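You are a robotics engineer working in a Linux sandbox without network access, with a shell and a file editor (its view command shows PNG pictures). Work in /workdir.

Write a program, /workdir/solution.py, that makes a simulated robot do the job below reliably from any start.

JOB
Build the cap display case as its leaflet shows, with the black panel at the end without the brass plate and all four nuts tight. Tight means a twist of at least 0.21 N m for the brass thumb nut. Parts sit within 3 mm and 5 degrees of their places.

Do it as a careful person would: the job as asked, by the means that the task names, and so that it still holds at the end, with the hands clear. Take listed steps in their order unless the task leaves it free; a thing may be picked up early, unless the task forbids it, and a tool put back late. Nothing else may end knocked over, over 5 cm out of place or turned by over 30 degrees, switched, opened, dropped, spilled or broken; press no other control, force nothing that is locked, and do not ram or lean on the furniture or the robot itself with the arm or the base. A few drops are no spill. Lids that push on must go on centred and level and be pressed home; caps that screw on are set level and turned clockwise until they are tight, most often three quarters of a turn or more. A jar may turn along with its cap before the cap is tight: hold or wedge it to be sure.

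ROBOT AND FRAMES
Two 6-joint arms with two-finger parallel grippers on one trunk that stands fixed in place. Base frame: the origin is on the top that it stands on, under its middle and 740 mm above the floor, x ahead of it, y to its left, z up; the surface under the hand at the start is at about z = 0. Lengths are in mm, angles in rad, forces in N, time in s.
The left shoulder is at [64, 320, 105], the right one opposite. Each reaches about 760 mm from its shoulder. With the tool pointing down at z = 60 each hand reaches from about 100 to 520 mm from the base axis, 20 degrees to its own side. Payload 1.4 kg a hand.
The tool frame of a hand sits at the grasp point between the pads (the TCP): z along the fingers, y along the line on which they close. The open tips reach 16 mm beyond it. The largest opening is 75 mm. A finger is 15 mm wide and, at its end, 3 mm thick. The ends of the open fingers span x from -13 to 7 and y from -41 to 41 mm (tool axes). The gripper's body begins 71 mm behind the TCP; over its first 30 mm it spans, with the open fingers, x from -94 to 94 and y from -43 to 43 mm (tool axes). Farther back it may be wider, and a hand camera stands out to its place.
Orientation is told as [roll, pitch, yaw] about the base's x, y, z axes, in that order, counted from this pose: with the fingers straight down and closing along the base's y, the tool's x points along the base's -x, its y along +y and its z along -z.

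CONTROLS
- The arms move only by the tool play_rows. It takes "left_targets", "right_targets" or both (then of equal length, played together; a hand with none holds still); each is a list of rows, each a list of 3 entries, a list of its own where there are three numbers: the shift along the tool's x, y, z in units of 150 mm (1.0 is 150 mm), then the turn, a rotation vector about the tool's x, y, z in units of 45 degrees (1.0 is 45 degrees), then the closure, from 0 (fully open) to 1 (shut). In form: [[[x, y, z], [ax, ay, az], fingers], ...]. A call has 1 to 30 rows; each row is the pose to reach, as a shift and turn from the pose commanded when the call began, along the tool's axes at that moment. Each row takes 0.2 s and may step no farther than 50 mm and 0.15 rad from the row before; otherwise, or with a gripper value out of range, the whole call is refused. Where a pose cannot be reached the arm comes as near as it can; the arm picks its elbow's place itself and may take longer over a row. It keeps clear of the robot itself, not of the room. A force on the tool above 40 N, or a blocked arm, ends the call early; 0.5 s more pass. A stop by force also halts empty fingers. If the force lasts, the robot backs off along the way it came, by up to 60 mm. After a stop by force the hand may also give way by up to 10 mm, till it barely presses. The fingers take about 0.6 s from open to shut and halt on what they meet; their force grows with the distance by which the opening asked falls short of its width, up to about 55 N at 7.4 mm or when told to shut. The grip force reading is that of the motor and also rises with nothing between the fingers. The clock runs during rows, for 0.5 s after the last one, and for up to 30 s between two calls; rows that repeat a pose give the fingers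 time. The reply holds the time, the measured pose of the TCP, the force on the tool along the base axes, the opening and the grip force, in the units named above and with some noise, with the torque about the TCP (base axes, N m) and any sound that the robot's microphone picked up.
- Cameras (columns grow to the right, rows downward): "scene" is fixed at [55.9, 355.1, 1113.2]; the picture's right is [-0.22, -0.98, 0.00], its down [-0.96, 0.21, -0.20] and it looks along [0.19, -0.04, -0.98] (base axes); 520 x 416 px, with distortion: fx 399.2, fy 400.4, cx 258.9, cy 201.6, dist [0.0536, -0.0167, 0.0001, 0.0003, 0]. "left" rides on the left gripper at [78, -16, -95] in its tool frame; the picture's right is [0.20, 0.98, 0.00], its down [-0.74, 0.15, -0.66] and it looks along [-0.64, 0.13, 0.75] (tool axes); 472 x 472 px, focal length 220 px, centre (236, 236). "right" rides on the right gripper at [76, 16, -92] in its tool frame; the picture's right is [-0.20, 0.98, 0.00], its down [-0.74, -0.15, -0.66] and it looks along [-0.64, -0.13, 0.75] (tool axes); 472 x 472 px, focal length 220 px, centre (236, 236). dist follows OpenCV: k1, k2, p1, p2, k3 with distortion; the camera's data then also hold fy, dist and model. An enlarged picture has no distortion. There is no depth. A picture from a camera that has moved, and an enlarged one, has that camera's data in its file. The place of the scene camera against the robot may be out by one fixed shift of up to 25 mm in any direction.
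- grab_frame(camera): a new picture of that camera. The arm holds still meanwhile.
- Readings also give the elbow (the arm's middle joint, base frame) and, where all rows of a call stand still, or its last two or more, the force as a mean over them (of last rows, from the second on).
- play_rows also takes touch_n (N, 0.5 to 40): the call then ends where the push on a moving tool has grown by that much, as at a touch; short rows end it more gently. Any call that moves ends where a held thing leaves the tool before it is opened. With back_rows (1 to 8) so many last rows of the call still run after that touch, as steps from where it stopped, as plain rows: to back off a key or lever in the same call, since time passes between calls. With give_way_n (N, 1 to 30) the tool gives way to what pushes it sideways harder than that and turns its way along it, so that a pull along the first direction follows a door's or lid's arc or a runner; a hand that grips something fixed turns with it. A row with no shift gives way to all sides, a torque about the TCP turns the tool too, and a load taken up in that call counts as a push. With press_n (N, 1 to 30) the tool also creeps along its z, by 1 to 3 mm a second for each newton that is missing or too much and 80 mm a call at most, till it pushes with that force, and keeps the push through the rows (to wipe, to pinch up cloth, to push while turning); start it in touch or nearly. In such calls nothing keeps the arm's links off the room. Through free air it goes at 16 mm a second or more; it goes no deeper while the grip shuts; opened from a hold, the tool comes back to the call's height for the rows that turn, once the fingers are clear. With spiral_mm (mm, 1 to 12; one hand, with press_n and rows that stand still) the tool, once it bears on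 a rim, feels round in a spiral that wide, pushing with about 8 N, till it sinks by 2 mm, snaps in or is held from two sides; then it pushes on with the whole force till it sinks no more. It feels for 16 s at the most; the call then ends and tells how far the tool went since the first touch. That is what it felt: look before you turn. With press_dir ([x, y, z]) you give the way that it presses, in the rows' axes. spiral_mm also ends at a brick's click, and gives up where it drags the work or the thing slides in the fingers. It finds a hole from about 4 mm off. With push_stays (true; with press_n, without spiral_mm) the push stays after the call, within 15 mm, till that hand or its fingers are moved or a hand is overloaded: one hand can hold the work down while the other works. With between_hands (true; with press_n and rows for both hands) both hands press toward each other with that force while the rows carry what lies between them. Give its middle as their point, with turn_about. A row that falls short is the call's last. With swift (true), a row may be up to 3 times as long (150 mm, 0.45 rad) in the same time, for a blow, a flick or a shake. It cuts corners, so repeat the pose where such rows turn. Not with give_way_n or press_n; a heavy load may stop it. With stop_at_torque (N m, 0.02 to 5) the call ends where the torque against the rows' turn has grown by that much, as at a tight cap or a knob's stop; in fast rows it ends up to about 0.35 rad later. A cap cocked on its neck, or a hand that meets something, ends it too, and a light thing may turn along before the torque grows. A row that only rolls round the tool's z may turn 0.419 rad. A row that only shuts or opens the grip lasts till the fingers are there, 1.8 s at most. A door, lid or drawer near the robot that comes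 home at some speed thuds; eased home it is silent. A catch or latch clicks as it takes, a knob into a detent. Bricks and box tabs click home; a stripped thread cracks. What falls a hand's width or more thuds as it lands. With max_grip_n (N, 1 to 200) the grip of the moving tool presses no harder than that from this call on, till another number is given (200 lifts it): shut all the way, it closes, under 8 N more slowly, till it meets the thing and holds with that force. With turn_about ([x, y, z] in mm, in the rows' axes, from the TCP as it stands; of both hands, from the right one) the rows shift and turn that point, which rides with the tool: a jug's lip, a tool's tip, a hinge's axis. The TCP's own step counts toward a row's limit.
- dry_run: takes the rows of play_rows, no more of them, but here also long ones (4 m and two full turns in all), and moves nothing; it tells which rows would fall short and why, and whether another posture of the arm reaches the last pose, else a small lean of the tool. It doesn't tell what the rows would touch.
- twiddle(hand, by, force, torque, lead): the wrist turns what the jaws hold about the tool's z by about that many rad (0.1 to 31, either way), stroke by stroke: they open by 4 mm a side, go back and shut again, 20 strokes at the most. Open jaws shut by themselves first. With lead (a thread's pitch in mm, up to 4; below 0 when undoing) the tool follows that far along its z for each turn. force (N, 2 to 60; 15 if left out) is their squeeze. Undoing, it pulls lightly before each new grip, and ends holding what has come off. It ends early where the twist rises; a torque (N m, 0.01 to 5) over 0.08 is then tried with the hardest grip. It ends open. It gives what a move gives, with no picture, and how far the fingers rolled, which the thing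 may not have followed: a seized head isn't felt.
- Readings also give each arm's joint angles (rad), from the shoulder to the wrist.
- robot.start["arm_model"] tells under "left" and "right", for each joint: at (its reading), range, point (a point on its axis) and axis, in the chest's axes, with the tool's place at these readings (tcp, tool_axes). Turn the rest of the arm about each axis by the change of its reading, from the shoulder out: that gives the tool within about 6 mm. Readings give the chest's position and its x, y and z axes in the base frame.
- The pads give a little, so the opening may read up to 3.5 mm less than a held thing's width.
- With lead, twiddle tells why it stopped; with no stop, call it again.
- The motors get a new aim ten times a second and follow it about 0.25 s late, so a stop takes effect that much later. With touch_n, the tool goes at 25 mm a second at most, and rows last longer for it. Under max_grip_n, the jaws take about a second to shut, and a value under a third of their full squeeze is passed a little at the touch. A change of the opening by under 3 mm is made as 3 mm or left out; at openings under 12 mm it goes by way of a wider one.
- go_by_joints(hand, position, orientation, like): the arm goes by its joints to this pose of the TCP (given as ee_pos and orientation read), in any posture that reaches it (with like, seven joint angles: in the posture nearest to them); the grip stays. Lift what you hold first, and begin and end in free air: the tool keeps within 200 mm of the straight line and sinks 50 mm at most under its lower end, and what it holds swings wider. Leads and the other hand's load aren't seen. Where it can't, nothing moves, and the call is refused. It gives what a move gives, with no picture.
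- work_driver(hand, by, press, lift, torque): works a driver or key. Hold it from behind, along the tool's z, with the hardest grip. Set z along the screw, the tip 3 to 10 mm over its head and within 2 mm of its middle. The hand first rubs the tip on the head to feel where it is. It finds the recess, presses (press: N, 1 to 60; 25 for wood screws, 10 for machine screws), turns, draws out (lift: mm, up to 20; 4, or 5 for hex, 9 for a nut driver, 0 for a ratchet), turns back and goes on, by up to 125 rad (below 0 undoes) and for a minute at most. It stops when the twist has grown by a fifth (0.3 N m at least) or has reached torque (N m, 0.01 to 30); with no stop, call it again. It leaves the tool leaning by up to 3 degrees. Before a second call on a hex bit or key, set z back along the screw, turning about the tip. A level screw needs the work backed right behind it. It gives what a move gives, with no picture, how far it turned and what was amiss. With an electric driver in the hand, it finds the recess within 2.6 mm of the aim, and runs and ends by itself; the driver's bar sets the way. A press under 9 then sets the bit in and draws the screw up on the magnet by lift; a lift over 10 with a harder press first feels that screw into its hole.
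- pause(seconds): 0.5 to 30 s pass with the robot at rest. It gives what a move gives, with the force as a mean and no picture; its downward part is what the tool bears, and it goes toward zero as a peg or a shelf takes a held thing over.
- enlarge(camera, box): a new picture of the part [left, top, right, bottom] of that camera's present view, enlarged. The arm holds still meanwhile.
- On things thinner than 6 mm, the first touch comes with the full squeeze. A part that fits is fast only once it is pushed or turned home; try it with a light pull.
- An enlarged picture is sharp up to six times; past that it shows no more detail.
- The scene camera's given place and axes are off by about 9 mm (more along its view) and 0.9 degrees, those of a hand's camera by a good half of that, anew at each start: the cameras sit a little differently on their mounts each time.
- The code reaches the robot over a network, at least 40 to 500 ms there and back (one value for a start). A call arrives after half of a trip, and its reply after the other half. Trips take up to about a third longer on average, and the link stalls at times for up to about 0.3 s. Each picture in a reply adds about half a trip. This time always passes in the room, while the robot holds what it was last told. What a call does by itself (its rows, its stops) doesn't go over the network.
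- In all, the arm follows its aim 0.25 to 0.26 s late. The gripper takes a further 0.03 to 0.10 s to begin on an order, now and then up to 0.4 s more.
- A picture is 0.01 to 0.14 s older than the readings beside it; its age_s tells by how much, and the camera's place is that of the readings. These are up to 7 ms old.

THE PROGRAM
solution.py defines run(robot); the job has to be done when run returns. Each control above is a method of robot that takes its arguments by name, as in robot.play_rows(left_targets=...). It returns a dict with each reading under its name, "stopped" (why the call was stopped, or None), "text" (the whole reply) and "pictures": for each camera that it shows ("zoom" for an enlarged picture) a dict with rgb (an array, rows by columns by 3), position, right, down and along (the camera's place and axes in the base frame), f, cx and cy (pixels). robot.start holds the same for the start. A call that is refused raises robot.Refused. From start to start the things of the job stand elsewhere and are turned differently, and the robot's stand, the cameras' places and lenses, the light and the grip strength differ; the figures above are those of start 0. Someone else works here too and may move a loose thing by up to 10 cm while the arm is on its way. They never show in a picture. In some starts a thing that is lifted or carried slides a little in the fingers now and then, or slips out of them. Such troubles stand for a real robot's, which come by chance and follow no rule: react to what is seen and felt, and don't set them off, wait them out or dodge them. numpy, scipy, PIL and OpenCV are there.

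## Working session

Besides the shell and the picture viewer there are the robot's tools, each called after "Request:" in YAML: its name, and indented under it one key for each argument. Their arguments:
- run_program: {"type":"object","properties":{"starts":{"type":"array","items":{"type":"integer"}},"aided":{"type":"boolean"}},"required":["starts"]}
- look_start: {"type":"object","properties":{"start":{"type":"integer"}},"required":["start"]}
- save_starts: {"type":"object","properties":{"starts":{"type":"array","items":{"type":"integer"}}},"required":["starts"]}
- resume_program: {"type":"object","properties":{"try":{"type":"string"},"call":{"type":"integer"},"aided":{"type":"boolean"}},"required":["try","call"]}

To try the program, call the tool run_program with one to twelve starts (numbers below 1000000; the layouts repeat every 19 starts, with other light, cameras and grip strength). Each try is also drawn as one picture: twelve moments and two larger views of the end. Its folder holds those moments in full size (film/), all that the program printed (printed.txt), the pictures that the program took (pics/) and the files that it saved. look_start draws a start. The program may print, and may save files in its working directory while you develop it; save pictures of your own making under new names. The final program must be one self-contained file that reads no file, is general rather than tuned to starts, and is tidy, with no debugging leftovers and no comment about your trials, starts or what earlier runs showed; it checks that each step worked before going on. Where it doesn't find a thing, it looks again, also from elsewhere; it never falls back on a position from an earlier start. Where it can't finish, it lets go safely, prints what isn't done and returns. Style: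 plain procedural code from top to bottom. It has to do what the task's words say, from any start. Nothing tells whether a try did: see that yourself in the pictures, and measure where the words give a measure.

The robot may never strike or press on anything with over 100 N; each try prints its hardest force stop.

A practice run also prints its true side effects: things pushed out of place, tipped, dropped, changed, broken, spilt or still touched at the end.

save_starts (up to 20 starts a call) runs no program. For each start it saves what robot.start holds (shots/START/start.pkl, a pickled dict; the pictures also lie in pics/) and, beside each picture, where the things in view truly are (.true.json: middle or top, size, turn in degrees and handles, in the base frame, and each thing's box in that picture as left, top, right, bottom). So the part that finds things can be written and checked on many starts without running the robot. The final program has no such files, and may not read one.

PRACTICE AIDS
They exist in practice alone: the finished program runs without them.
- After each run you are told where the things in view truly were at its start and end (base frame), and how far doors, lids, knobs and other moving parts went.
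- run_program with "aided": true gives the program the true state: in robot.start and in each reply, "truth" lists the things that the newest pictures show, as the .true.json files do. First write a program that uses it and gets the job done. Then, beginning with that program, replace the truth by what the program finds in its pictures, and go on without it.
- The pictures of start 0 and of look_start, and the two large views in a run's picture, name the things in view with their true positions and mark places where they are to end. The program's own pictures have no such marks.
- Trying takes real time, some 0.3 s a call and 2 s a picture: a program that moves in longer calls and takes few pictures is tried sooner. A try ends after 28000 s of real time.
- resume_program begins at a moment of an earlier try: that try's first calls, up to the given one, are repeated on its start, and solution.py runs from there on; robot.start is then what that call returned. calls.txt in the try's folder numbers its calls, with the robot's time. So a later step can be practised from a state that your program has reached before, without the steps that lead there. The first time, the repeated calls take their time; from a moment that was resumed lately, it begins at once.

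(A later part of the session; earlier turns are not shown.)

```bash
cd /workdir; sed -n '870,912p' runs/032_start52/calls.txt; cat mk.sh; cat src/p7*; cat src/p9*
```

```text
870 1589.7 s grab_frame
871 1590.0 s enlarge
872 1595.5 s play_rows
873 1597.7 s play_rows
874 1604.4 s play_rows
875 1610.3 s play_rows
876 1612.5 s play_rows
877 1612.7 s grab_frame
878 1613.0 s enlarge
879 1615.4 s play_rows
880 1617.3 s play_rows
881 1618.7 s play_rows
882 1621.2 s play_rows
883 1623.3 s play_rows
884 1630.0 s play_rows
885 1635.2 s play_rows
886 1636.3 s play_rows
887 1637.6 s play_rows
888 1638.7 s play_rows
889 1639.8 s play_rows
890 1641.0 s play_rows
891 1642.1 s play_rows
892 1643.4 s play_rows
893 1644.7 s play_rows
894 1645.8 s play_rows
895 1647.0 s play_rows
896 1648.1 s play_rows
897 1649.2 s play_rows
898 1650.5 s play_rows
899 1651.8 s play_rows
900 1653.0 s play_rows
901 1654.1 s play_rows
902 1655.2 s play_rows
903 1656.3 s play_rows
904 1657.6 s play_rows
905 1659.0 s play_rows
906 1660.1 s play_rows
907 1661.2 s play_rows
908 1662.3 s play_rows
909 1663.4 s play_rows
910 1664.4 s play_rows
911 1671.3 s play_rows
912 1676.4 s play_rows
#!/bin/bash
# usage: mk.sh [state.pkl to resume from]
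cd /workdir
{ cat src/p1.py; if [ -n "$1" ]; then echo "RESUME = '/workdir/runs/$1'"; else echo "RESUME = None"; fi; cat src/dev.py src/p2.py src/p3.py src/p4.py src/p5.py src/p6.py src/p7.py; [ -f src/p8.py ] && cat src/p8.py; cat src/p9.py; } > solution.py
python3 -c "import sys;sys.path.insert(0,'/workdir');import solution" && wc -l solution.py
# ---------------------------------------------------------------- choosing a grasp

def room(arm, T, tops):
    """How far the hand's camera and carriage stay from things that stand as high as tops."""
    side = SIDE[arm['hand']]
    balls = np.vstack([[(85, -17.5 * side, -103), (55, -8 * side, -120)], corners((-75, -10), (-32, 0, 32), (-75,))])
    gaps = apply(T, balls)[:, None] - tops
    gaps[..., 2] = np.maximum(gaps[..., 2], 0)
    return norm(gaps).min() - 20


def finger_room(T, opening, tops):
    """How far the open fingertips stay from things that stand higher than they are."""
    tips = apply(T, corners((-3,), (-opening / 2 - 2, opening / 2 + 2), (12,)))
    return norm((tips[:, None] - tops[tops[:, 2] > tips[0, 2]])[..., :2]).min(initial=99) - 9


def ease(arm, T, tops, drop):
    """How easily the hand stays at T and rises straight from there; negative where it can't."""
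    return min(min(leeway(arm, up(part * drop) @ T) for part in (0, 0.5, 1)), (room(arm, T, tops) - 4) / 80, 0.3)


def ease_of_taking(arm, kind, T, tops, lift):
    return min(ease(arm, T, tops, lift), finger_room(T, kind['opening'], tops) / 25)


def pivoted(T, angle):
    """The tool turned about the line on which its pads close, toward upright."""
    return T @ shift(*PADS) @ pose(ry(angle)) @ shift(*-PADS)


def ease_of_putting(arm, kind, T, tops, drop):
    """The ease of coming down to T, and the angle by which the hand has to pivot on a post meanwhile."""
    best = ease(arm, T, tops, drop), 0.0
    if kind is POST and best[0] < 0.05:
        for angle in (16 * DEG, 24 * DEG, 32 * DEG):
            both = min(ease(arm, up(drop / 2) @ T, tops, drop / 2), ease(arm, pivoted(T, angle), tops, drop / 2))
            best = max(best, (both - 0.01, angle))
    return best


def choose_grasp(arm, kind, place, seat, tops, lift, drop):
    """The best way to take a thing from place and put it at seat: its ease, the grasp, and the seat turned
    by the thing's symmetry.  The hand rises straight by lift at the one and comes down by drop at the other.
    The arm's whim lets it choose another way that is nearly as good."""
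    best = -9, None, None
    for grasp in kind['grasps']:
        x, y, z = apply(grasp, PADS)
        price = 0.06 * np.arccos(-grasp[2, 2]) + np.hypot(x, y) / 2000 + (z - kind['box'][:, 2].max()) / 800
        taking = ease_of_taking(arm, kind, place @ grasp, tops, lift) - price
        for k in range(kind['fold'] if taking > best[0] else 0):
            turned = seat @ flat(0, 0, 2 * np.pi * k / kind['fold'])
            putting = ease_of_putting(arm, kind, turned @ grasp, tops, drop)[0] - price
            worth = min(taking, putting) + 0.02 * (max(taking, putting) - 0.3)
            worth -= max(worth, 0) * arm['whim'] * arm['dice'].random()
            if worth > best[0]:
                best = worth, grasp, turned
    return best


# ---------------------------------------------------------------- finding the parts

PLINTH_AREA, LID_AREA = (220, 430, 60, 400, 0), (200, 460, -260, 160, 0)
POST_AREA, BLOCK_AREA = (20, 450, 400, 780, 0), (280, 680, 420, 800, 0)
PANEL_AREA, NUT_AREA = (180, 500, 300, 680, 0), (60, 660, -440, 140, 0)


def parts(job, kind, built=False):
    return [thing for thing in job['things'] if thing['kind'] is kind and thing['built'] == built]


def learn_errors(job, hand):
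    """Finds the plinth and learns an arm's errors from pictures of it."""
    surveys = (survey(job, PLINTH, PLINTH_AREA, (0,), views) for views in (0, 8, 14))
    for guess in (T for shots in surveys if shots for T in likely_places(shots, PLINTH, PLINTH_AREA, (0,), 1)):
        arm, points = alone(job, hand), apply(guess, corners((-150, 0, 150), (-100, 0, 100), (PLINTH_TOP,)))
        shots = look_round(arm, points, 20, portions(PLINTH, guess))
        case = calibrate(arm, shots, guess)
        log('cal', hand, np.array(DEV['cal']), guess[:2, 3], yaw_of(guess) / DEG, None if case is None else np.r_[case[:2, 3], yaw_of(case) / DEG], arm['fault'][:6])
        if case is None: keep('cal_' + hand, shots)  # dev
        if case is not None:
            arm['lookouts'] = lookouts(arm)
            return case
    raise Trouble('the plinth is not to be seen clearly')


def plate_end(arm, case):
    """Tells at which end of the plinth the brass plate is: -1 for the near one, 1 for the far one."""
    spots = apply(case, corners((-164.5,), np.linspace(-60, 60, 25), (11, 15, 19)))
    sights = np.array([inv(eye @ case)[:3, 3] for eye in arm['lookouts'][1]]) - [-164.5, 0, 15]
    facing, shots = np.maximum(-sights[:, 0], 0) / norm(sights), []
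    for _ in range(3):
        shots += look_round(arm, spots, 3, favour=facing ** 3)
        yellow, known = top_view(shots, NUT['tint'], spots.reshape(25, 3, 3))
        contrast = yellow[7:18].mean() - (yellow[:4].mean() + yellow[21:].mean()) / 2
        log('plate', contrast, known.mean())
        keep('plate', shots)
        if known.all() and contrast > 0.1:
            return -1
    if not known.all():
        raise Trouble("the plinth's end is not to be seen")
    return 1


def get_ready(job):
    """Learns the errors of both arms and of the scene camera, and where the plinth is."""
    left, right = job['left'], job['right']
    for arm in left, right:
        if 'lookouts' not in arm:
            play(arm, [arm['q'] - [0, 0.5 * part, 0, 0, 0, 0] for part in eased(8)])
            restart_command(arm)
            arm['lookouts'] = lookouts(arm)
    case = job['case']['pose'] = learn_errors(job, 'left')
    DEV['frame'] = case.copy()
    job['plate'] = plate_end(left, case)
    shots = overview(job, PLINTH, near(case, 40), (0,))
    for guess in likely_places(shots, PLINTH, near(case, 70), (0,), 1):
        seen, agree, _ = fit(shots, PLINTH['shape'], guess, [0.015, 0.015, 0.05, 10, 10, 25], (14, 10, 7, 5, 3, 2))
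        check('scene', PLINTH, seen, agree, shots, case)
        if agree > 0.3:
            job['scene camera'] = case @ inv(seen) @ job['scene camera']
    right['fault'][:6] = six_of(case @ inv(learn_errors(job, 'right')) @ nudge(right['fault'][:6]))
    right['lookouts'] = lookouts(right)


def find_case(job):
    """Looks where the plinth is now, and takes all that is on it to have moved along."""
    before = job['case']['pose']
    T = search(job, job['case']['kind'], 1, PLINTH_AREA, [before])[0]
    for thing in job['things']:
        if thing['built'] or (abs((inv(before) @ thing['pose'])[:2, 3]) < (164, 116)).all():
            thing['pose'] = flat(*T[:2, 3], yaw_of(T)) @ inv(before) @ thing['pose']


def find(job, kind, count, home, allowed=lambda T: True):
    """Finds those of so many parts that are not built in yet."""
    last, built = ([thing['pose'] for thing in parts(job, kind, state)] for state in (False, True))
    found = search(job, kind, count - len(built), home, last, built, allowed)
    job['things'] = [thing for thing in job['things'] if thing['kind'] is not kind or thing['built']]
    job['things'] += [dict(kind=kind, pose=T, built=False) for T in found]


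def find_posts(job):
    find(job, POST, 4, POST_AREA)


def find_block(job):
    find(job, BLOCK, 1, BLOCK_AREA)


def find_panels(job):
    """Finds the long panels first, and then the small ones in the other slots of the same rack."""
    find(job, LONG, 2, PANEL_AREA)
    longs = [panel['pose'] for panel in parts(job, LONG)]

    def fits(T):
        (x, _), gap = (inv(longs[0]) @ T)[:2, 3], min(abs((inv(long) @ T)[1, 3]) for long in longs)
        in_rack = gap > 20 and abs(x) < 20 and abs(wrap(yaw_of(T) - yaw_of(longs[0]), np.pi)) < 0.07
        return in_rack or T[2, 3] > PLINTH_TOP + PANEL_HEIGHT - 5
    for kind in SHORT, BLACK:
        find(job, kind, 1, near(longs[0], 140), fits)


def find_lid(job):
    find(job, LID, 1, LID_AREA)
    lid_moved(job)


def the_lid(job):
    return next(thing for thing in job['things'] if thing['kind'] is LID)


def ground_under(job, T):
    """The height of what a thing at T lies on: the lid, the plinth or the table."""
    heights = [0.0]
    for thing, top in (the_lid(job), LID_THICK), (job['case'], PLINTH_TOP):
        x, y, z = (inv(thing['pose']) @ T)[:3, 3]
        if abs(x) < 164 and abs(y) < 116 and z > top - 12:
            heights.append(thing['pose'][2, 3] + top)
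    return max(heights)


def find_nuts(job):
    find(job, NUT, 4, NUT_AREA, lambda T: norm((T - the_lid(job)['pose'])[:2, 3]) > 25)
    for nut in parts(job, NUT):
        nut['pose'] = flat(*nut['pose'][:2, 3], yaw_of(nut['pose']), ground_under(job, nut['pose']))


def find_parts(job):
    for finder in find_posts, find_block, find_panels, find_lid, find_nuts:
        finder(job)


# ---------------------------------------------------------------- making room

WORK_PLACE, LID_PLACE = flat(301, 99, 13 * DEG), flat(352, -156, 8 * DEG)


def on_lid(lid_pose, nut):
    """Whether a nut lies on the lid, clear of its knob and its holes."""
    x, y, z = (inv(lid_pose) @ nut['pose'])[:3, 3]
    return abs(x) < 120 and abs(y) < 85 and z > -5 and np.hypot(x, y) > 55


def on_rod(job, nut, rod):
    x, y, z = (inv(job['case']['pose']) @ nut['pose'])[:3, 3]
    return np.hypot(x - rod[0], y - rod[1]) < 4.5 and z > POST_TOP - 5


def gather_nuts(job):
    """Lays the nuts on the lid, which will bring them within the left hand's reach."""
    lid, nuts = the_lid(job)['pose'], parts(job, NUT)
    places = [lid @ shift(*spot) for spot in corners((-60, 60), (-48, 48), (LID_THICK,))]
    for nut in nuts:
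        if not on_lid(lid, nut) and not any(on_rod(job, nut, rod) for rod in RODS):
            place = max(places, key=lambda T: min(min(norm((T - other['pose'])[:2, 3]), 60) for other in nuts))
            worth = {hand: choose_grasp(job[hand], NUT, nut['pose'], place, tops_but(job, nut), 60, 8)[0] for hand in SIDE}
            carry(job, alone(job, max(worth, key=worth.get)), nut, place, 60, 0, np.zeros((1, 3)))


def lid_moved(job):
    """Takes the nuts on the lid to have come along with it since this was last done."""
    now = the_lid(job)['pose']
    for nut in parts(job, NUT):
        if on_lid(job['lid pose'], nut):
            nut['pose'] = now @ inv(job['lid pose']) @ nut['pose']
    job['lid pose'] = now


def slide_lid(job):
    """Slides the lid, with the nuts on it, out of the plinth's way."""
    gather_nuts(job)
    arm, lid = alone(job, 'right'), the_lid(job)
    grasp = choose_grasp(arm, dict(LID, fold=1), lid['pose'], LID_PLACE, tops_but(job, lid), 40, 40)[1]
    grip_thing(arm, lid, grasp)
    haul(arm, pose(lid['pose'][:3, :3], LID_PLACE[:3, 3]) @ grasp)
    glide(arm, LID_PLACE @ grasp, 8, rest=1)
    let_go(arm, LID['opening'])
    T, _ = locate(arm, LID, LID_PLACE)
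    lid['pose'] = LID_PLACE if T is None else T
    lid_moved(job)
    if T is None:
        raise Trouble('the lid is not where it was slid to')


def drag_plinth(job, handle, thickness, move):
    """Drags the plinth by its peg or a rod; handle is the point of it for the pads."""
    arm, case = alone(job, 'left'), job['case']
    start, way, tops = apply(case['pose'], handle), np.arctan2(move[1], move[0]), tops_but(job, case)

    def grip_with(tilt, side):
        return pointing(start, tilt * DEG, way + side * DEG) @ shift(*-PADS)

    def worth(choice):
        eases = [ease(arm, shift(*part * move, 0) @ grip_with(*choice), tops, 50) for part in (0, 0.5, 1.1)]
        return min(*eases, 0.15) - choice[0] / 1000 - abs(abs(choice[1]) - 90) / 1000
    grip = grip_with(*max(itertools.product((0, 10, 20, 30), (-120, -90, -60, 60, 90, 120)), key=worth))
    log('drag', handle, move, 'tilt', np.arccos(-grip[2, 2]) / DEG, ease(arm, grip, tops, 50), ease(arm, shift(*move, 0) @ grip, tops, 50))
    grasp = inv(case['pose']) @ grip
    hover(arm, case, grasp, 36)
    close_in(arm, case['pose'] @ grasp)
    set_grip(arm, 0)
    log('gripped', arm['width'])
    if not holds(arm, thickness):
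        raise Trouble('the plinth is not in the fingers')
    haul(arm, shift(*move, 0) @ grip)
    lever = (start - case['pose'][:3, 3])[:2]
    turn = (lever[0] * move[1] - lever[1] * move[0]) / (135 ** 2 + lever @ lever)
    case['pose'] = flat(*apply(tool_now(arm), PADS)[:2], yaw_of(case['pose']) + turn) @ shift(-handle[0], -handle[1], 0)
    let_go(arm, 36)
    find_case(job)


def move_plinth(job):
    """Brings the plinth to where the left hand reaches all four rods from above."""
    pivot, rod = (80, 54, 0), (*RODS[2], 118)
    for tolerance in range(8, 16):
        case = job['case']['pose']
        off, turn = (apply(WORK_PLACE, pivot) - apply(case, pivot))[:2], wrap(yaw_of(WORK_PLACE) - yaw_of(case))
        log('plinth', six_of(inv(WORK_PLACE) @ case) * [57, 57, 57, 1, 1, 1], off, turn / DEG)
        if norm(apply(case, PLINTH['tops'])[:, :2] - apply(WORK_PLACE, PLINTH['tops'])[:, :2]).max() < tolerance:
            return
        rod_off = (apply(WORK_PLACE, rod) - apply(case, rod))[:2]
        if norm(off) > 6 + 60 * abs(turn) or norm(rod_off) < 6:
            drag_plinth(job, (-job['plate'] * PEG_OFFSET, 0, 35), 12.0, off)
        else:
            drag_plinth(job, rod, 5.5, rod_off)
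    raise Trouble('the plinth does not come to a place where the arm reaches all of it')


# ---------------------------------------------------------------- building

WATCHING = {'left': pointing((320, 340, 260), 55 * DEG, -40 * DEG, -30 * DEG),
            'right': pointing((240, -170, 310), 55 * DEG, 70 * DEG)}


def build_in(job, hand, kind, seat, lift, entry, tips):
    """Puts a part at its seat on the plinth while the other hand's camera watches.
    One that is there already but not down is taken up again."""
    arm, seat, things = job[hand], job['case']['pose'] @ seat, parts(job, kind)
    stand_by(job[OTHER[hand]], WATCHING[OTHER[hand]])
    begun = [thing for thing in things if norm((thing['pose'] - seat)[:2, 3]) < 6]
    thing = max(begun or things,
                key=lambda thing: choose_grasp(arm, kind, thing['pose'], seat, tops_but(job, thing), lift, entry + 8)[0])
    if begun and -5 < thing['pose'][2, 3] - seat[2, 3] < entry - 50:
        set_again(job, arm, thing, seat, np.array(tips, float))
    else:
        carry(job, arm, thing, seat, lift, entry, np.array(tips, float))
    confirm(job, arm, thing)
    thing['built'] = True


def add_to_case(job, edges, place):
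    """Makes a part's edges count as the case's from now on."""
    kind = job['case']['kind']
    job['case']['kind'] = dict(kind, shape=joined(kind['shape'], edges, place))


def put_block(job):
    build_in(job, 'left', BLOCK, flat(-job['plate'] * PEG_OFFSET, 0, 0, PLINTH_TOP), 40, 18, [(0, 0, 0)])


def put_post(job, rod):
    build_in(job, 'left', POST, flat(*rod, 0, POST_TOP), 70, 142, [(0, 0, -POST_HEIGHT)])
    add_to_case(job, post_shape(2.0), (*rod, POST_TOP))


def put_panel(job, kind, seat):
    ends = corners((kind['box'][:, 0].min(), kind['box'][:, 0].max()), (0,), (-PANEL_HEIGHT,))
    build_in(job, 'left', kind, up(PLINTH_TOP + PANEL_HEIGHT) @ seat, 130, 120, ends)


def put_end_panel(job, kind):
    end = job['plate'] * (-1 if kind is BLACK else 1)
    put_panel(job, kind, flat(146 * end, 0, np.pi / 2))


def put_lid(job):
    gather_nuts(job)
    lift = max(170 - the_lid(job)['pose'][2, 3], 30)
    build_in(job, 'right', LID, up(POST_TOP), lift, ROD_TOP - POST_TOP, [(*rod, 0) for rod in RODS])
    lid_moved(job)
    add_to_case(job, frame_shape(), (0, 0, POST_TOP))


def put_nut(job, rod):
    """Takes a nut from the lid, sets it on the rod and turns it tight.  One that is on the rod is turned on."""
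    gather_nuts(job)
    arm, seat = alone(job, 'left'), flat(*apply(job['case']['pose'], (*rod, 0))[:2], 0, NUT_SEAT)
    nut = min(parts(job, NUT), key=lambda nut: norm((nut['pose'] - seat)[:3, 3]))
    tops = tops_but(job, nut)
    tilt, first, last = best_stroke(arm, seat, tops)
    heading = (2 * first + last) / 3
    grasp = nut_grasp(tilt, heading)
    log('stroke', np.array([tilt, heading, first, last]) / DEG)
    if on_rod(job, nut, rod):
        turns = 0.8
        set_grip(arm, NUT['opening'])
        go_to(arm, up(30) @ seat @ nut_grasp(tilt, last))
        close_in(arm, up(turns) @ seat @ nut_grasp(tilt, last))
    else:
        turns = THREAD_TURNS - (heading - last) / (2 * np.pi)
        places = [flat(*nut['pose'][:2, 3], turn, NUT_SEAT) for turn in np.linspace(-1.5, 1.5, 21)]
        nut['pose'] = max(places, key=lambda T: ease_of_taking(arm, NUT, T @ grasp, tops, 40) - abs(yaw_of(T)) / 50)
        take(arm, nut, grasp)
        keep_trying(arm, lambda: start_nut(job, arm, seat, tilt, heading, last))
    nut['pose'], arm['thing'] = seat, None
    screw_down(arm, seat, turns, tilt, first, last)
    let_go(arm, NUT['opening'])
    confirm(job, arm, nut)
    nut['built'] = True


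# ---------------------------------------------------------------- the job

def plan():
    """The steps in their order: what each does, its function and arguments, and how its parts are found again."""
    steps = [('finding the plinth', get_ready, (), ()), ('finding the parts', find_parts, (), ()),
             ('gathering the nuts', gather_nuts, (), (find_lid, find_nuts)),
             ('sliding the lid aside', slide_lid, (), (find_lid, find_nuts)),
             ('setting the plinth ready', move_plinth, (), (find_case,)),
             ('the cap block', put_block, (), (find_case, move_plinth, find_block))]
    steps += [(f'post {n}', put_post, (RODS[k],), (find_case, find_posts)) for n, k in enumerate((0, 3, 1, 2), 1)]
    steps += [(f"the {kind['name']}", put_end_panel, (kind,), (find_case, find_panels)) for kind in (SHORT, BLACK)]
    steps += [(f'long panel {n}', put_panel, (LONG, flat(0, y)), (find_case, find_panels)) for n, y in ((1, -98), (2, 98))]
    steps += [('the lid', put_lid, (), (find_case, find_lid, find_nuts)), ('finding the closed case', find_case, (), ())]
    return steps + [(f'nut {n}', put_nut, (rod,), (find_case, find_nuts)) for n, rod in enumerate(RODS, 1)]


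def failures(robot):
    return Trouble, robot.Refused, np.linalg.LinAlgError


def clear_hands(job):
    """Puts down what the hands hold and takes them out of the way."""
    for arm in job['left'], job['right']:
        for tries in range(4):
            try:
                arm['thing'] = arm['thing'] if tries < 2 else None
                put_down(arm)
                park(arm)
                break
            except failures(arm['robot']):
                log('CLEAR', sys.exc_info()[1])
                continue


def attempt(job, step, arguments, finders):
    """Does a step, looking anew after each failure.  Gives what went wrong in the end, or None."""
    problem = None
    for _ in range(5):
        job['left']['whim'] = job['right']['whim'] = 0.5 if problem else 0.0
        try:
            for finder in finders if problem else ():
                finder(job)
            step(job, *arguments)
            return None
        except failures(job['left']['robot']) as trouble:
            log('TROUBLE', trouble)
            if DEV.get('halt') or problem == str(trouble) and 'not to be seen' in problem and 'fingers' not in problem: return str(trouble)  # dev
            problem = str(trouble)
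            clear_hands(job)
    return problem


def run(robot):
    robot = Proxy(robot)  # dev
    case = dict(kind=PLINTH, pose=None, built=True)  # dev
    #final case, scene = dict(kind=PLINTH, pose=None, built=True), robot.start['pictures']['scene']
    job = {} if RESUME else {'scene picture': robot.start['pictures']['scene'], 'left': new_arm(robot, 'left'), 'right': new_arm(robot, 'right'), 'case': case, 'things': [case], 'scene camera': camera_pose(robot.start['pictures']['scene'])}  # dev
    #final job = {'left': new_arm(robot, 'left'), 'right': new_arm(robot, 'right'), 'case': case, 'things': [case],
    #final        'scene picture': scene, 'scene camera': camera_pose(scene)}
    first = restore(job, robot)  # dev
    steps = plan()
    for k, (_, step, arguments, finders) in enumerate(steps):
        if k < first: continue  # dev
        log('STEP', k, steps[k][0])
        problem = attempt(job, step, arguments, finders)
        if problem:
            print(f"Not done: {', '.join(name for name, *_ in steps[k:])}; {problem}.")
            break
        checkpoint(job, k + 1)
    else:
        print('The case is built and its four nuts are tight.')
    clear_hands(job)
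    finish()
```

```bash
cd /workdir; cp solution.py tmp/sol_032.py; cat > solution.py <<'EOF'
import numpy as np, cv2
def run(robot):
    s = robot.start
    print({k: v for k, v in s.items() if k not in ('pictures', 'text', 'arm_model')})
    r = robot.pause(seconds=1)
    print(r['text'])
    for cam in ('scene', 'right', 'left'):
        p = robot.grab_frame(camera=cam)['pictures'][cam]
        cv2.imwrite('d_%s.png' % cam, p['rgb'][..., ::-1])
    p = robot.enlarge(camera='right', box=[118, 0, 354, 236])['pictures']['zoom']
    cv2.imwrite('d_rightz.png', p['rgb'][..., ::-1])
    p = robot.enlarge(camera='scene', box=[200, 100, 420, 320])['pictures']['zoom']
    cv2.imwrite('d_scenez.png', p['rgb'][..., ::-1])
EOF
```

```text
(no output)
```

Request:
resume_program:
  try: "032_start52"
  call: 891

```text
start 52: the program ran to its end; ended at 1646 s after 6 calls; force stops 0; side effects: case post0 is still touched; picture: runs/033_start52/film.png
truly, at the start (base frame, mm): case plinth middle [324.0, 225.0, 79.0], turned -91.0 degrees; slotted post middle [264.0, 624.0, 76.0], turned -104.0 degrees; slotted post middle [327.0, 609.0, 76.0], turned -104.0 degrees; slotted post middle [249.0, 562.0, 76.0], turned -104.0 degrees; slotted post middle [311.0, 547.0, 76.0], turned -104.0 degrees; short panel middle [355.0, 373.0, 68.0], turned 0.0 degrees; back panel middle [355.0, 411.0, 68.0], turned 0.0 degrees; long panel middle [355.0, 449.0, 68.0], turned 0.0 degrees; long panel middle [355.0, 487.0, 68.0], turned 0.0 degrees; cap block middle [439.0, 587.0, 41.0], turned 91.0 degrees; case lid middle [338.0, -42.0, 14.0], turned -95.0 degrees; brass thumb nut middle [284.0, -330.0, 7.0], turned -23.0 degrees; brass thumb nut middle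 [330.0, -252.0, 7.0], turned 173.0 degrees; brass thumb nut middle [397.0, -229.0, 7.0], turned -159.0 degrees; brass thumb nut middle [528.0, -324.0, 7.0], turned 150.0 degrees; post holder middle [288.0, 586.0, 14.0], turned -104.0 degrees
truly, at the end (base frame, mm): case plinth middle [311.0, 106.0, 79.0], turned -78.0 degrees; slotted post middle [151.0, 166.0, 222.0], turned -169.0 degrees; slotted post middle [327.0, 609.0, 76.0], turned -104.0 degrees; slotted post middle [474.0, 41.0, 80.0], turned -78.0 degrees; slotted post middle [311.0, 547.0, 76.0], turned -104.0 degrees; short panel middle [355.0, 373.0, 68.0], turned 0.0 degrees; back panel middle [355.0, 411.0, 68.0], turned 0.0 degrees; long panel middle [355.0, 449.0, 68.0], turned 0.0 degrees; long panel middle [355.0, 487.0, 68.0], turned 0.0 degrees; cap block middle [347.0, 113.0, 65.0], turned -19.0 degrees; case lid middle [367.0, -159.0, 14.0], turned -84.0 degrees; brass thumb nut middle [313.0, -213.0, 10.0], turned -14.0 degrees; brass thumb nut middle [302.0, -117.0, 10.0], turned 179.0 degrees; brass thumb nut middle [431.0, -199.0, 10.0], turned -152.0 degrees; brass thumb nut middle [421.0, -104.0, 10.0], turned 154.0 degrees; thimble middle [235.0, -425.0, 11.0], turned -90.0 degrees
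{'stopped': None, 't': 1642.1, 'left_ee_pos': [151.1, 165.8, 281.7], 'left_orientation': [0.084, -0.906, -1.459], 'left_ft_force': [-3.8, 1.0, 20.7], 'left_wrist_torque': [0.1, 0.6, -0.01], 'left_gripper_width': 21.8, 'left_grasp_force': 57.1, 'left_joint angles': [0.466, -0.73, 0.0, 1.778, 1.408, 0.915, -0.71], 'left_elbow': [-78.9, 370.1, 302.1], 'right_ee_pos': [252.1, -168.5, 303.5], 'right_orientation': [0.126, -0.923, 1.114], 'right_ft_force': [-0.4, -0.3, 1.1], 'right_wrist_torque': [-0.01, -0.01, 0.03], 'right_gripper_width': 50.0, 'right_grasp_force': 0.1, 'right_joint angles': [0.169, -0.365, 0.0, 1.539, 1.422, 0.775, -0.773], 'right_elbow': [-12.9, -311.9, 352.0], "left joints allow a turn about the tool's z of": [1.396, -0.524], 'chest position': [0.2, 0.1, 105.0], 'chest axes': [[1.0, 0.0, 0.0001], [0.0, 1.0, 0.0001], [-0.0001, -0.0001, 1.0]]}
t: 1643.8
left_ee_pos: [151.3, 165.6, 281.7]
left_orientation: [0.086, -0.907, -1.459]
left_ft_force: [-3.2, 0.3, 20.2]
left_mean force: [-3.6, 0.89, 20.36]
left_wrist_torque: [0.11, 0.56, 0.0]
left_gripper_width: 21.8
left_grasp_force: 57.0
left_joint angles: [0.466, -0.728, 0.0, 1.778, 1.408, 0.913, -0.71]
left_elbow: [-78.9, 370.1, 302.1]
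right_ee_pos: [252.1, -168.5, 303.5]
right_orientation: [0.126, -0.923, 1.114]
right_ft_force: [-0.6, -0.4, -0.1]
right_mean force: [0.12, 0.18, 0.07]
right_wrist_torque: [-0.05, -0.01, 0.01]
right_gripper_width: 50.0
right_grasp_force: 0.0
right_joint angles: [0.169, -0.365, 0.0, 1.539, 1.422, 0.775, -0.773]
right_elbow: [-12.9, -311.9, 352.0]
chest position: [0.2, 0.1, 105.0]
chest axes: [[1.0, 0.0, 0.0001], [0.0, 1.0, 0.0001], [-0.0001, -0.0001, 1.0]]
```

```bash
cd /workdir; cp tmp/sol_032.py solution.py; python3 - <<'EOF'
import glob,re,numpy as np
for f in sorted(glob.glob('runs/0[23]*/out.txt')):
    for l in open(f):
        m=re.match(r'\[(\d+)\] held (.*?) \[.*?\] d \[(.*?)\] \[(.*?)\].*agree ([\d.]+)',l)
        if m:
            r=np.array(m.group(3).split(),float); d=np.array(m.group(4).split(),float)
            if abs(d).max()>4.5 or abs(r).max()>3: print(f[5:-8],m.group(1),m.group(2),r,d,m.group(5))
EOF
grep -h "pulled" runs/032_*/out.txt | awk '{print $3}' | sort -n | tr '\n' ' '; echo; grep -h "captive" runs/032_*/out.txt | awk '{printf "%.1f\n", $3}' | sort -n | tr '\n' ' '
```

```text
027_start1 1128 post [-1.4  0.1  4.6] [-0.4  3.6 -0.7] 0.87
027_start10 1009 long panel [-0.4  1.7  0.4] [11.6  2.   0.7] 0.56
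027_start10 1078 long panel [ 0.3  1.4 -0.3] [-20.9   0.1   0.5] 0.66
027_start10 1496 long panel [-1.6 -0.5  0. ] [24.7 -0.4 -0.5] 0.77
029_start19 1103 black panel [-0.2  0.3  0.1] [-0.4  1.  -4.9] 0.84
029_start23 903 cap block [ 0.2 -0.2  0.2] [-4.6 -2.2 -0.3] 0.76
029_start28 840 cap block [-0.3  0.  -0.1] [-0.7 -4.8  1. ] 0.74
029_start28 951 post [-0.   3.8  2.3] [ 6.  -1.8  2.3] 0.83
029_start28 1132 short panel [-0.5  2.5  0.5] [-5.6 -1.1 -9.1] 0.80
029_start28 1194 short panel [-0.   1.2 -0.2] [ 4.7  0.2 -0.1] 0.87
029_start29 1057 cap block [-2.5  1.  -0. ] [-4.7 -4.8 -1.1] 0.75
029_start29 2038 short panel [-0.1  4.4  0.1] [ 1.4 -0.5 -9.2] 0.93
029_start33 1596 post [-0.1 -2.1 -0.6] [-5.5 -0.3 -1.3] 0.89
029_start33 1752 short panel [-0.4 -0.   0.6] [-4.8 -0.2  0.9] 0.87
029_start33 1909 black panel [-0.1  0.3  0.2] [  0.6  -0.6 -17.6] 0.90
029_start35 975 post [-1.   4.3  3.9] [ 8.5  0.5 -0.6] 0.68
029_start35 1152 long panel [ 0.  -4.6 -0.2] [-2.6 -0.5 -4.3] 0.91
029_start36 958 post [ 0.8  0.6 -4.2] [ 1.7 -0.9  0.2] 0.86
032_start39 752 cap block [ 1.1 -0.1 -0.1] [-4.7  0.2  3.6] 0.77
032_start39 956 post [ 0.1  0.1 -0.3] [ 0.6 -5.2  1. ] 0.80
032_start39 1161 long panel [ 0.7 -4.8 -0.6] [-2.2 -0.3 -4.1] 0.90
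032_start41 814 post [2.2 0.4 0.2] [ 1.6 -4.6  0.2] 0.84
032_start41 896 post [-4.9  0.1  2.6] [1.9 7.2 1.4] 0.79
032_start41 1009 post [-0.4 -0.1  3.2] [-0.  0.  0.] 0.85
032_start42 921 post [0.3 3.3 2.9] [ 5.6 -1.6  2.5] 0.84
032_start42 1200 post [ 4.1 -2.   0.5] [-0.8 -6.1  5.1] 0.72
032_start42 1210 post [-4.3  1.4  1. ] [ 1.9  7.  -0.8] 0.87
032_start42 1331 post [ 0.5 -0.5 -4.4] [-1.4 -0.6  1.7] 0.72
032_start42 1340 post [0.1 0.  3.7] [-1.5 -0.2 -0.9] 0.89
032_start44 852 post [ 0.1 -0.7 -3.3] [-1.7 -1.7 -0.1] 0.88
032_start44 944 post [-0.2 -0.   0.5] [ 0.2 -4.8  1.4] 0.85
032_start46 778 cap block [-1.7  3.   0. ] [-6.2 -3.3  1. ] 0.78
032_start46 826 post [ 0.1 -0.1  0.8] [ -3.1  -0.8 -12.1] 0.78
032_start46 887 post [ 0.3  2.6 -1.7] [ 0.6 -1.6  4.7] 0.83
032_start46 1008 post [ 0.2 -0.1 -1.5] [ 0.3 -6.2  3. ] 0.81
032_start46 1027 post [-1.   0.2  5.2] [1.  2.6 0.9] 0.75
032_start46 1355 lid [-0.1  0.4  0.8] [-2.1  0.4 -6.5] 0.81
032_start47 816 cap block [-0.2 -0.5 -0.1] [ 0.5 -4.8  2.7] 0.82
032_start47 1049 post [-0.6 -0.1  1.2] [ 5.8 -0.1  2.3] 0.76
032_start47 1057 post [0.8 1.3 0.1] [-6.1  0.8 -1.8] 0.90
032_start47 1193 black panel [-0.2  0.7  0.2] [ 2.1 -0.2 -6.3] 0.91
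032_start48 940 post [-0.4 -0.7 -0.3] [ 1.9 -1.1 -8.6] 0.89
032_start48 966 post [0.1 1.  3.2] [ 0.4  0.9 -0.4] 0.83
032_start48 1081 post [-0.4  0.4  2.1] [7.6 1.8 2.3] 0.74
032_start48 1091 post [ 0.7  1.3 -1.4] [-4.9  0.1 -1. ] 0.84
032_start48 1114 post [-0.5 -0.8  1.9] [7.3 0.5 2.4] 0.71
032_start48 1124 post [ 0.8  1.4 -1.4] [-5.6  0.7 -0.7] 0.85
032_start48 1160 post [-0.3  1.9  5.3] [ 5.5  1.7 -1. ] 0.65
032_start49 849 post [-0.   0.3  0.1] [-2.8 -1.  -9.1] 0.73
0.4 0.4 0.5 0.6 0.7 0.7 0.7 0.8 0.8 0.8 0.8 0.8 0.9 0.9 0.9 1.0 1.0 1.0 1.0 1.1 1.1 1.1 1.2 1.3 1.3 1.3 1.3 1.4 1.4 1.4 1.4 1.5 1.5 1.6 1.7 1.7 1.8 1.8 1.8 1.8 1.9 2.0 2.2 2.2 
0.5 0.8 1.0 1.0 1.0 1.1 1.2 1.2 1.2 1.2 1.2 1.3 1.3 1.3 1.4 1.5 1.5 1.5 1.6 1.6 1.6 1.7 1.7 1.7 1.7 1.7 1.7 1.8 1.8 1.8 1.8 1.8 1.9 1.9 1.9 2.0 2.2 2.3 2.3 2.5 2.5 2.5 2.5 2.7 
```

```bash
cd /workdir; awk -F'[][]' '$2>=915 && $2<=1270' runs/032_start42/out.txt | grep -v "NOTE" | cut -c1-200 | awk 'NR<45 || NR>130' | head -120; grep -h "grasp post" runs/032_*/out.txt | awk '{print $4,$6}' | tr '\n' ';'
```

```text
[918] case_left plinth [304.8  97.8  -0.8] d [ 0.1 -0.  -0.1] [ 1.9  1.2 -0.8] yaw 11.7 lean [ 0.  -0.1] agree 0.49 
[921] case_right plinth [303.4  96.6  -0.5] d [ 0.   0.  -0.2] [ 0.3  0.3 -0.5] yaw 11.5 lean [ 0. -0.] agree 0.83 
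[921] held post [138.5 157.4 311. ] d [0.3 3.3 2.9] [ 5.6 -1.6  2.5] yaw -75.3 lean [ 0.3 -3.1] agree 0.84 
[928] case_left plinth [304.3  98.2  -1.6] d [ 0.1 -0.  -0. ] [ 1.4  1.7 -1.6] yaw 11.7 lean [-0.  -0.1] agree 0.45 
[931] case_right plinth [303.5  96.7  -0.5] d [ 0.   0.  -0.2] [ 0.3  0.4 -0.5] yaw 11.5 lean [ 0. -0.] agree 0.85 
[931] held post [142.1 158.9 295.9] d [-0.1  2.2 -0.9] [4.  1.1 0.2] yaw -79.4 lean [ 0.2 -1.8] agree 0.89 
[942] lower 144.8 [[0.6, 0.2, 144.8]] [-0.9 -0.5  0. ] 21.6
[943] lower 142.6 [[1.7, -6.3, 142.6]] [-1.8  1.3  6.7] 21.6
[944] STIR 1 [142.64]
[946] lower 143.5 [[0.5, -6.6, 143.5]] [-0.9  1.3  2.1] 21.6
[947] PECK (-0.3, 0)
[955] lower 146.5 [[0.3, 0.0, 146.5]] [ 0.3  0.6 -0.2] 21.6
[956] lower 132.3 [[-1.2, 0.6, 132.3]] [ 0.2  0.6 -0.1] 21.6
[956] lower 132.3 [[-1.5, 2.3, 132.3]] [ 0.2  0.6 -0.1] 21.6
[957] lower 118.2 [[2.5, -3.4, 118.2]] [-0.8  2.3  6.6] 21.6
[958] lower 104.9 [[2.4, -6.1, 104.9]] [0.7 0.6 3.9] 21.6
[959] lower 89.8 [[3.2, -7.1, 89.8]] [-0.6 -1.3  2.1] 21.6
[961] lower 85.8 [[1.7, -8.0, 85.8]] [-0.2 -1.3  0. ] 21.6
[961] AGAIN it does not go down
[969] case_left plinth [304.1  98.3  -1.8] d [ 0.1 -0.1 -0. ] [ 1.3  1.9 -1.8] yaw 11.7 lean [-0.  -0.1] agree 0.42 
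[972] case_right plinth [303.3  96.7  -0.6] d [ 0.   0.  -0.2] [ 0.2  0.4 -0.6] yaw 11.5 lean [ 0. -0.] agree 0.86 
[972] held post [139.4 167.3 292. ] d [-0.3  2.3 -0.2] [-3.5  0.6 -0.9] yaw -78.3 lean [ 0.8 -2.1] agree 0.89 
[979] lower 144.7 [[0.2, 0.2, 144.7]] [-0.4 -1.1 -2.6] 21.6
[980] STIR 1 [143.67]
[982] lower 144.1 [[3.6, -1.7, 144.1]] [0.9 0.8 1.3] 21.6
[983] PECK (-0.3, 0)
[993] lower 143.6 [[-0.3, 0.3, 143.6]] [ 0.7 -0.3 -0.4] 21.6
[994] lower 132.1 [[-1.7, -0.9, 132.1]] [0.2 0.1 0.7] 21.6
[994] lower 132.1 [[-2.0, 0.9, 132.1]] [0.2 0.1 0.7] 21.6
[995] lower 107.2 [[-1.8, 0.3, 107.2]] [ 0.8  0.1 -0.6] 21.6
[996] lower 85.2 [[-1.4, -0.9, 85.2]] [ 1.7 -1.7  1.5] 21.6
[998] STIR 1 [85.04]
[1000] lower 81.8 [[-0.8, -0.5, 81.8]] [-0.1  0.  -1.2] 21.6
[1002] STIR 2 [80.63]
[1004] lower 80.4 [[-1.2, -0.3, 80.4]] [-0.2  0.1 -0.4] 21.6
[1006] STIR 3 [80.22]
[1008] lower 80.2 [[-0.9, -0.4, 80.2]] [ 1.1 -0.7 -1.3] 21.6
[1010] STIR 4 [80.27]
[1012] lower 80.4 [[-1.0, -0.6, 80.4]] [ 0.6 -0.4 -0.9] 21.6
[1014] STIR 5 [80.24]
[1016] lower 80.5 [[-1.3, -1.0, 80.5]] [-0.2 -0.7 -2.1] 21.6
[1018] AGAIN it does not go down
[1024] case_left plinth [303.8  99.1  -1.9] d [ 0.2 -0.1 -0. ] [ 1.1  2.7 -1.9] yaw 11.7 lean [-0.  -0.2] agree 0.43 
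[1027] case_right plinth [303.5  96.5  -0.9] d [ 0.   0.  -0.2] [ 0.3  0.2 -0.9] yaw 11.6 lean [ 0. -0.] agree 0.84 
[1240] lower 47.8 [[0.4, -3.6, 47.8]] [-0.7  0.1  1.3] 21.6
[1241] lower 27.9 [[0.2, -3.6, 27.9]] [ 2.1 -0.7  2.4] 21.6
[1242] lower 11.1 [[0.3, -4.1, 11.1]] [1.8 0.7 6.6] 21.6
[1243] STIR 1 [10.81]
[1244] lower 7.1 [[1.3, -2.2, 7.1]] [ 0.6 -1.5  0.1] 21.6
[1245] lower 4.3 [[0.4, -4.1, 4.3]] [-0.2 -1.1  6.5] 21.6
[1245] DOWN
[1250] case_left plinth [304.5  96.2   1.9] d [ 0.1 -0.  -0.3] [ 2.6 -0.9  1.9] yaw 11.3 lean [ 0.  -0.1] agree 0.62 
[1250] confirm post [137.9 162.8 142.6] d [ 0.1  0.2 -0.3] [ 1.3  0.2 -1.4] yaw -168.7 lean [-0.3  0. ] agree 0.77 
[1250] CHECKPOINT 8 real 1425 s
[1250] STEP 8 post 3
[1250] grasp post 0.31 tilt 42 [  0.   0. -44.]
[1257] hover post [259.3 639.1 139.9] d [ 0.2  0.  -0.4] [ 1.4 -2.1  0.6] yaw 1.9 lean [ 0.1 -0.4] agree 0.83 
[1260] gripped 21.6 [-0.1   0.01  0.27 -0.43  0.64  0.22]
[1261] lifted [ 0.08 -0.61 -1.75] [-0.7 -0.8 -2.4] 21.6
[1269] case_left plinth [303.9  96.5   0. ] d [-0.  -0.   0.1] [ 2.  -0.5  0. ] yaw 11.7 lean [-0.  0.] agree 0.85 
0.24 54;0.05 39;0.31 39;0.30 39;0.17 54;0.02 36;0.12 36;0.16 33;0.19 54;0.04 36;0.31 39;0.18 33;0.30 54;0.00 45;-0.00 45;0.31 42;0.23 51;0.11 48;0.01 33;0.11 36;0.18 33;0.30 51;0.01 36;0.31 39;0.29 36;0.13 54;0.06 42;0.11 36;0.15 33;0.30 54;0.07 51;0.31 39;0.28 42;0.19 54;0.02 36;0.23 39;0.24 48;0.16 51;0.06 42;0.25 42;0.18 39;0.17 51;0.03 36;0.23 42;0.17 33;0.14 48;0.05 48;
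```

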